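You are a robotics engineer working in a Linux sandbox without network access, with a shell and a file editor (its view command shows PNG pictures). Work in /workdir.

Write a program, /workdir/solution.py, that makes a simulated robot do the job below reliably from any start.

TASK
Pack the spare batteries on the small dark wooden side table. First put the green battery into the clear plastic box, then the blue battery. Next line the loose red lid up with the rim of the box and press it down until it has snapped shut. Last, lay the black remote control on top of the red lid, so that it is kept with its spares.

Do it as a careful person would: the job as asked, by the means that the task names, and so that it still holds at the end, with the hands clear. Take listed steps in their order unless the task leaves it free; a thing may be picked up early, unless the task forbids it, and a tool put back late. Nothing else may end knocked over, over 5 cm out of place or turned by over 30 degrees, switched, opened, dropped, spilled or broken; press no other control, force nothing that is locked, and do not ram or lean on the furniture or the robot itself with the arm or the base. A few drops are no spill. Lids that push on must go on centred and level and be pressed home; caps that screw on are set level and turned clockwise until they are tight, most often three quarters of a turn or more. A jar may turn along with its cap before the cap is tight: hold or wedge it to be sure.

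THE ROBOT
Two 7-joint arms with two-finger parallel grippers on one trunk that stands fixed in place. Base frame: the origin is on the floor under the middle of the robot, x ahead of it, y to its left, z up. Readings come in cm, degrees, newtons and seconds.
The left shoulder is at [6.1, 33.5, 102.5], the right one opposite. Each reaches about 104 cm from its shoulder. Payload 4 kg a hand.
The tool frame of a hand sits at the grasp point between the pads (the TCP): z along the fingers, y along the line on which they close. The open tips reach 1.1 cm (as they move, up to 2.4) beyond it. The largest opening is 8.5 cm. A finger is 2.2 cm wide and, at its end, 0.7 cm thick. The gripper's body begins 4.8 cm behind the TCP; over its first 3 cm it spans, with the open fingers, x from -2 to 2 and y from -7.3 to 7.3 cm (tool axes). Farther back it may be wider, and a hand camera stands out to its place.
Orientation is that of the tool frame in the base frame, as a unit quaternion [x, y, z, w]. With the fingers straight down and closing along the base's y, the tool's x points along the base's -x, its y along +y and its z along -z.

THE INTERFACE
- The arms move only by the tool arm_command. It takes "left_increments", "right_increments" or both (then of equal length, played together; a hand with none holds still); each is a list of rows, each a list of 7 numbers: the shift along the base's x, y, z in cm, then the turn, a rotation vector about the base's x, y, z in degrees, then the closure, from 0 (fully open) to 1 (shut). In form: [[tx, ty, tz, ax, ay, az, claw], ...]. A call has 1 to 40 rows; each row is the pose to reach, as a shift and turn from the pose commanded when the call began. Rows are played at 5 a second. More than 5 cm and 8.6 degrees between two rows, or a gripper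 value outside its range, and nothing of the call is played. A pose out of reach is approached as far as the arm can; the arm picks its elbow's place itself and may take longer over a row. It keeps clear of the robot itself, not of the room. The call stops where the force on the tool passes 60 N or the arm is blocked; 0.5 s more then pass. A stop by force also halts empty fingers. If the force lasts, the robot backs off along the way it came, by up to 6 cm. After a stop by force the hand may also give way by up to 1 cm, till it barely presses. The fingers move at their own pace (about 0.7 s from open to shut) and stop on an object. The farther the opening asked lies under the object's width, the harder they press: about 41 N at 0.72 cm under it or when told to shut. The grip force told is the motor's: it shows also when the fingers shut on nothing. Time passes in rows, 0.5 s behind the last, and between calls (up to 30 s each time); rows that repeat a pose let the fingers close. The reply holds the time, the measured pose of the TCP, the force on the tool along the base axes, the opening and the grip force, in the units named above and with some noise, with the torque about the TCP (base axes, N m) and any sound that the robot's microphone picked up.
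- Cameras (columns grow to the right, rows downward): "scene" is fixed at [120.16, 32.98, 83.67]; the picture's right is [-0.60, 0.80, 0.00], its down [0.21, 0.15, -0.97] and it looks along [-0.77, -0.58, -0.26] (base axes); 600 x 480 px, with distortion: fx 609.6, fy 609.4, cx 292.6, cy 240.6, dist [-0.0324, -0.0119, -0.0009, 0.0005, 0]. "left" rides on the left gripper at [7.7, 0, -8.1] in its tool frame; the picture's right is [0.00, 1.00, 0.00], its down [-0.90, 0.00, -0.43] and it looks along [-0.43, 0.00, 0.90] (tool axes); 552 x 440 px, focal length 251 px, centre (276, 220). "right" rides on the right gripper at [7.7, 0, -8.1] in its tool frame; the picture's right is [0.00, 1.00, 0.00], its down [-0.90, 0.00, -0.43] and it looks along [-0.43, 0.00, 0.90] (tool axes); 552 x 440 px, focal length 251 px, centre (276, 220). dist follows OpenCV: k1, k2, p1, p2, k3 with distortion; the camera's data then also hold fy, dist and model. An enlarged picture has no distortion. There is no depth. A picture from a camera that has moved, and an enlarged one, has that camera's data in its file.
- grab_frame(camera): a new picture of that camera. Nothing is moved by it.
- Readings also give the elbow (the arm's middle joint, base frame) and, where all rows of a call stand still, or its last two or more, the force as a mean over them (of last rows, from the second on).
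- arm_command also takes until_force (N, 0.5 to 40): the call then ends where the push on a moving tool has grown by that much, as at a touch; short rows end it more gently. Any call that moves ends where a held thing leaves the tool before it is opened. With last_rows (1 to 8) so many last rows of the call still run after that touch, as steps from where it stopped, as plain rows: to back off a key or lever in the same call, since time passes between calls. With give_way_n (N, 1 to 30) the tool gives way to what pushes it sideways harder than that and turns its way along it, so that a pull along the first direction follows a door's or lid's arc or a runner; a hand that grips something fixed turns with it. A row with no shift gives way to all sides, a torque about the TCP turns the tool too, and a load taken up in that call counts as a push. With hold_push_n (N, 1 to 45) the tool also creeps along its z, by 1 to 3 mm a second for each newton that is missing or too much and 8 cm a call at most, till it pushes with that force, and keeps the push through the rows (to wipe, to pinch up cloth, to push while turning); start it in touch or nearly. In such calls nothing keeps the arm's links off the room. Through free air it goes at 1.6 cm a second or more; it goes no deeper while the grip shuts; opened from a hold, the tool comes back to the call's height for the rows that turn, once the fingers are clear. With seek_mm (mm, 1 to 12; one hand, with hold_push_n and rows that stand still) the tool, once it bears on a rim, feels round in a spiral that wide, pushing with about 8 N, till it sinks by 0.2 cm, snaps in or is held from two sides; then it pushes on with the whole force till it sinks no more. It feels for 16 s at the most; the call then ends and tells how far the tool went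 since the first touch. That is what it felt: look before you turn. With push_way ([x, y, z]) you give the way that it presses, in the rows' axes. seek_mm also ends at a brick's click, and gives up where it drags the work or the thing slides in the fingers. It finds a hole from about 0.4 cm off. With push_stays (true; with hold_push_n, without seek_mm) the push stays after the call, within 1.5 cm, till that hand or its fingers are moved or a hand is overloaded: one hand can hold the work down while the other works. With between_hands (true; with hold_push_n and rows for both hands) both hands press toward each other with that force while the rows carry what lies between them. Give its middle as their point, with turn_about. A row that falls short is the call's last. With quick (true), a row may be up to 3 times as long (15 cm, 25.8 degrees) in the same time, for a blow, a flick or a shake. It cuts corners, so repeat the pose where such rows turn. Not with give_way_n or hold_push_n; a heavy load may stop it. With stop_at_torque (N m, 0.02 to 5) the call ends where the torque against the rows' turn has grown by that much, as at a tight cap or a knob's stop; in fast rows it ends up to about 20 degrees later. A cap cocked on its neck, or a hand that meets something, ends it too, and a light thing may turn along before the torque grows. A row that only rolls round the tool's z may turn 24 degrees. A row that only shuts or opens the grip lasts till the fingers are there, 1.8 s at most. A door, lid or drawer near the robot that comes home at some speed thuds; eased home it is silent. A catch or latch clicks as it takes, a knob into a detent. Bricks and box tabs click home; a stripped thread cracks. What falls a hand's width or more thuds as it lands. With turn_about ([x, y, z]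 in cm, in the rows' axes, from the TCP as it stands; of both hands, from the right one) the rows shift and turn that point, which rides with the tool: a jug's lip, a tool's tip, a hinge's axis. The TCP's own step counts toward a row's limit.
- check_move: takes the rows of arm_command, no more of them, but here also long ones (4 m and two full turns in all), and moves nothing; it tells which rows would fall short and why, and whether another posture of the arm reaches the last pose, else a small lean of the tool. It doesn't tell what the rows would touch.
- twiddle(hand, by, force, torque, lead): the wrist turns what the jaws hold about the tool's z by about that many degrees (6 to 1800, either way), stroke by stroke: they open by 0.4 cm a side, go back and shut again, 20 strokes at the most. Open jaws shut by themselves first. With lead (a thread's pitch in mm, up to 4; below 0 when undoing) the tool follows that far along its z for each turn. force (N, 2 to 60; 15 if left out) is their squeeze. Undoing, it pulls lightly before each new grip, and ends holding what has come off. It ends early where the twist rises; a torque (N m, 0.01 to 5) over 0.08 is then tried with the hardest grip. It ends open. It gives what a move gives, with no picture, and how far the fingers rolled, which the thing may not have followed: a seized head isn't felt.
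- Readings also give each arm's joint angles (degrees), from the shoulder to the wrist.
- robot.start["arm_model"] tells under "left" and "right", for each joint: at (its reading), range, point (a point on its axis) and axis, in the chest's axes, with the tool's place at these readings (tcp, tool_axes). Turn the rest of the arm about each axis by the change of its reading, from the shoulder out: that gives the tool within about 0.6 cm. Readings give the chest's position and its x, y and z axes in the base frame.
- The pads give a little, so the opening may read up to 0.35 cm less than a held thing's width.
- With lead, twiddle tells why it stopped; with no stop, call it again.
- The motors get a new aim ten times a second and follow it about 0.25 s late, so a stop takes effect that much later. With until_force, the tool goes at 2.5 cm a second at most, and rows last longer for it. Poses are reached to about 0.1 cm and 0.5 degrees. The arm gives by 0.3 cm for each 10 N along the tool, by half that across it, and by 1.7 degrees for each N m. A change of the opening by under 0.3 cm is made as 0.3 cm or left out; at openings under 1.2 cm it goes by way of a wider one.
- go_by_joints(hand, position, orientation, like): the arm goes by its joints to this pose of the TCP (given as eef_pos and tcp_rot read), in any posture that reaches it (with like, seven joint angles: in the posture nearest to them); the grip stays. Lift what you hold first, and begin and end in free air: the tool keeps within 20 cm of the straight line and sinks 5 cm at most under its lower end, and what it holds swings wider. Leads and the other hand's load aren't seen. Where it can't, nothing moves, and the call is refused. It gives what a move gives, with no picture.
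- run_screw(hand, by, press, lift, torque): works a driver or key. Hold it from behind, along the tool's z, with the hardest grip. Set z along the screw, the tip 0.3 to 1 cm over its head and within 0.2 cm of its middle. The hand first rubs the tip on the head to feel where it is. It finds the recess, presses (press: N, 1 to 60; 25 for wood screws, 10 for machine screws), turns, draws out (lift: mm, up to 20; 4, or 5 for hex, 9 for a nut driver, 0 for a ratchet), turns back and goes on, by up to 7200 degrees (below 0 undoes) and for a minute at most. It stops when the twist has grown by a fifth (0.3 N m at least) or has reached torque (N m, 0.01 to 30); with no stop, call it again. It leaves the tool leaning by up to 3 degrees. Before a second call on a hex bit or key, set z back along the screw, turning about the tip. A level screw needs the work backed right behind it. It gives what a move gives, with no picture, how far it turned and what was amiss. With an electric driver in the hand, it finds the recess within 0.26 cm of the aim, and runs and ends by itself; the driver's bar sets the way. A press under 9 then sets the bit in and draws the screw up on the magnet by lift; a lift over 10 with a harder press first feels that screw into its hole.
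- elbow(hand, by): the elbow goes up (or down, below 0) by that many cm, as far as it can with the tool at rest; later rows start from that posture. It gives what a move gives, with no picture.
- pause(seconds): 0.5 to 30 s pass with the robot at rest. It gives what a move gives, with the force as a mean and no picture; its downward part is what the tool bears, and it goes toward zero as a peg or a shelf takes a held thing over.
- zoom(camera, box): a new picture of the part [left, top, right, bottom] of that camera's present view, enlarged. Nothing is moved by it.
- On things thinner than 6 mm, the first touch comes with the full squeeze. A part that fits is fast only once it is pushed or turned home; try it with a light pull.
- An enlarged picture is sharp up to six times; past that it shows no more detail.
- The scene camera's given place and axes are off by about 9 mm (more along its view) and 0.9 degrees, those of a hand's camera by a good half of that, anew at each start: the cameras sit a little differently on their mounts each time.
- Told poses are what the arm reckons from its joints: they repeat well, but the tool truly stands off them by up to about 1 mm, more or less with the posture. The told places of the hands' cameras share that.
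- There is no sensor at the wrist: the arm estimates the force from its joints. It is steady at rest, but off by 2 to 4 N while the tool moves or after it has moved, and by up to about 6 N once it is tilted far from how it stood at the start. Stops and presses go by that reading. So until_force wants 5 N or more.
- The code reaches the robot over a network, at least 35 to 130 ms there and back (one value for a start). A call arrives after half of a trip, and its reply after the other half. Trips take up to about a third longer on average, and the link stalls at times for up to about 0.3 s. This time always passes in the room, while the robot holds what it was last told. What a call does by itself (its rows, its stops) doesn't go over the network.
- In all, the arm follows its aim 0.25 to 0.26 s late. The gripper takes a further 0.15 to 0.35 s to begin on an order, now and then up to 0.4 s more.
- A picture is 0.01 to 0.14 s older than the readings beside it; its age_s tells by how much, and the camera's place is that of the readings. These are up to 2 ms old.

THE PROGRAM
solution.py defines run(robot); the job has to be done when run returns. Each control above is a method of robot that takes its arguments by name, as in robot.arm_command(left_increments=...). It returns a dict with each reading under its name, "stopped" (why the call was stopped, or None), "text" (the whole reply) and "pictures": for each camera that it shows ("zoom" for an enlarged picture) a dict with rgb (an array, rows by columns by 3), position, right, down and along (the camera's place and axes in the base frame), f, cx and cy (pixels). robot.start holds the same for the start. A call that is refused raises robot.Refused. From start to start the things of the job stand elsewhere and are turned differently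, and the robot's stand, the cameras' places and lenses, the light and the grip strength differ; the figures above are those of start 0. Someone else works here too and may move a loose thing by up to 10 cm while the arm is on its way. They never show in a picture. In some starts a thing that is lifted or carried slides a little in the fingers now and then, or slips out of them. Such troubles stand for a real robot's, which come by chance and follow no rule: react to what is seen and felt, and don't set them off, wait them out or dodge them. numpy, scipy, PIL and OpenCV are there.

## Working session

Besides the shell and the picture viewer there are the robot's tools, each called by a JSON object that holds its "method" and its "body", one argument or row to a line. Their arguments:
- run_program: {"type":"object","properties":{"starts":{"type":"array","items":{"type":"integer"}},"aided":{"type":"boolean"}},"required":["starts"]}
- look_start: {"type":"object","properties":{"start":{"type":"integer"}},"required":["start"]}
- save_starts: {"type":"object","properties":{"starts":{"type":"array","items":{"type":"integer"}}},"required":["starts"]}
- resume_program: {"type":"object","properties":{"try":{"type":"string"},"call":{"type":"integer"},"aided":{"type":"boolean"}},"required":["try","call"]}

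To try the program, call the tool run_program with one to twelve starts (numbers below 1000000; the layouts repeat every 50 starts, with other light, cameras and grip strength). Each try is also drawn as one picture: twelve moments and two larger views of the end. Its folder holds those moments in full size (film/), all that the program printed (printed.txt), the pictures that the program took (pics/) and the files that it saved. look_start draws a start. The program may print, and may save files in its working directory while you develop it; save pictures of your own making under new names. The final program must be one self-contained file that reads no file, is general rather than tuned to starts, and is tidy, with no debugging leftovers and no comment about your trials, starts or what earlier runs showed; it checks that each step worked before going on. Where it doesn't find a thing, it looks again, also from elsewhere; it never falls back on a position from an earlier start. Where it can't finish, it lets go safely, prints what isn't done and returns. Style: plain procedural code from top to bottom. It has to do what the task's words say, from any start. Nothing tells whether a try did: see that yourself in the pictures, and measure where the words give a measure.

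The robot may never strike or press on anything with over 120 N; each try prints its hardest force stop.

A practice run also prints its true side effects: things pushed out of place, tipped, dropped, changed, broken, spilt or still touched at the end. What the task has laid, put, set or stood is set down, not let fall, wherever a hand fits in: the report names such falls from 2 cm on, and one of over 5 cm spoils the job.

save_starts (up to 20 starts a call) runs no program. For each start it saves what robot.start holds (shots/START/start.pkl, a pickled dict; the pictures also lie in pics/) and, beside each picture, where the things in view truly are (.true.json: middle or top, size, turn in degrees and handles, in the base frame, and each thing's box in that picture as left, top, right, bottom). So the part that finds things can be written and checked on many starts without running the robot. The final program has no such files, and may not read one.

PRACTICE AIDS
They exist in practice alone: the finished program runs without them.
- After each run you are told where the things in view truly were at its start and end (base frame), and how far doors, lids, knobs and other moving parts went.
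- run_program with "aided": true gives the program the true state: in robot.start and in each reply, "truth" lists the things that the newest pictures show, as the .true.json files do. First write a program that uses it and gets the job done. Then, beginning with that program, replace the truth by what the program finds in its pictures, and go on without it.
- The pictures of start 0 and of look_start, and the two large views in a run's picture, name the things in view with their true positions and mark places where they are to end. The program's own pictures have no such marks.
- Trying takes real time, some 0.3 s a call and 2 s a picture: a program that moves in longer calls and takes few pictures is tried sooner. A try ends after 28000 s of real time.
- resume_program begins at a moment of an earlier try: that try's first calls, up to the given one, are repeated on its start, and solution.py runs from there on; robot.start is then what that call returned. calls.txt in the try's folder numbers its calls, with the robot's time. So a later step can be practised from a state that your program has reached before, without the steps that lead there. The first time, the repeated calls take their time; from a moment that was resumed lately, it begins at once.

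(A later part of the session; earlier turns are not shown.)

View /workdir/pics/b.png

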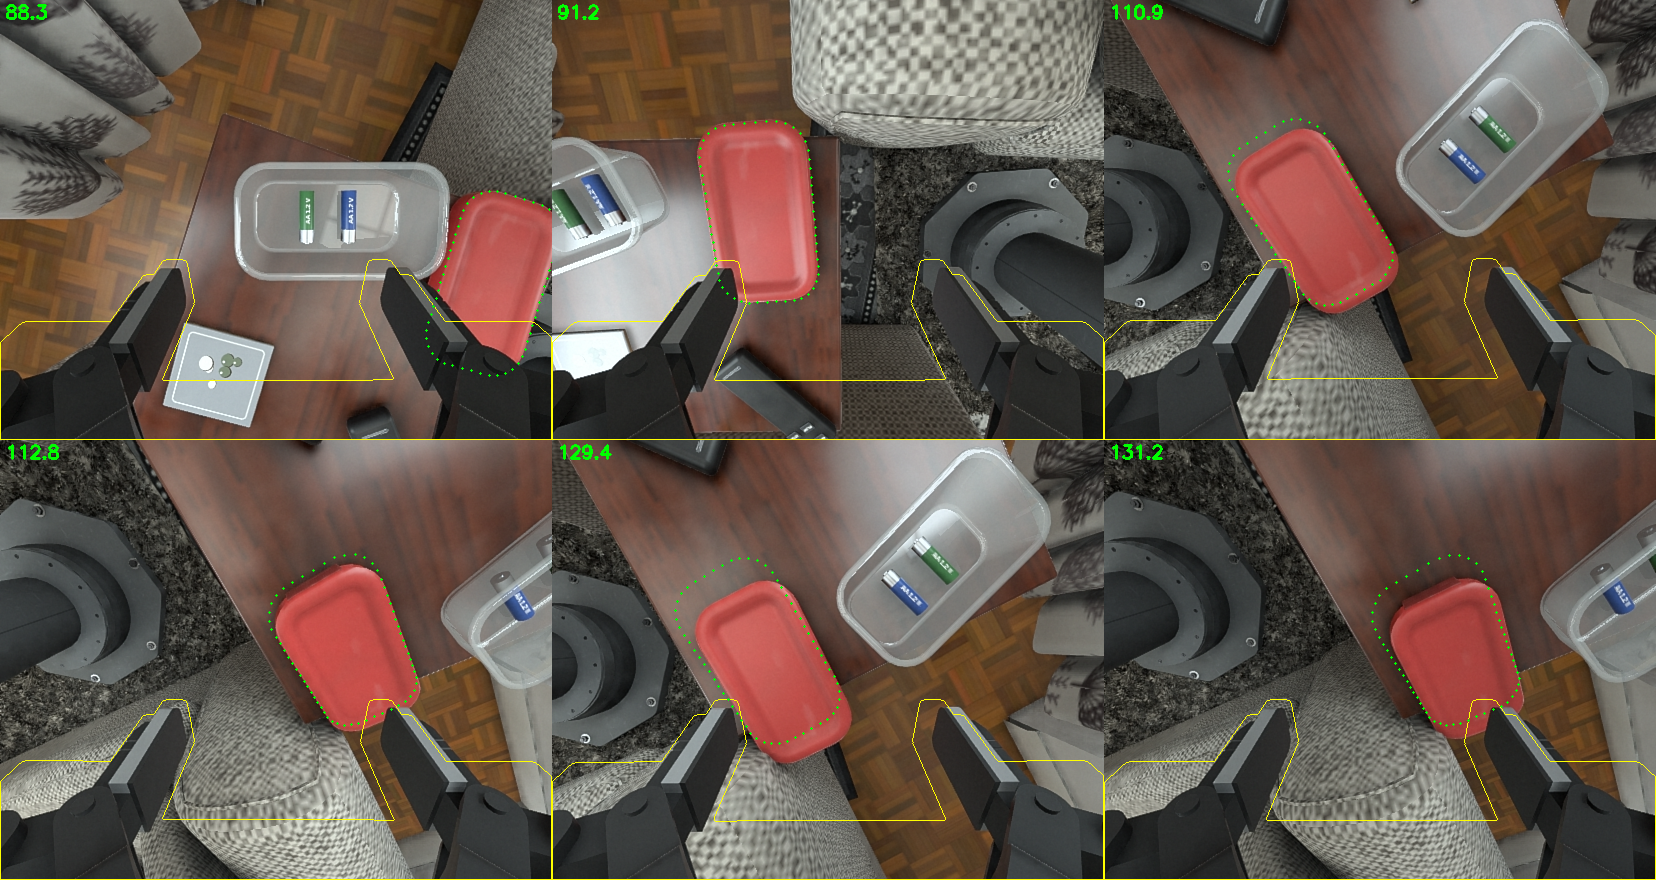

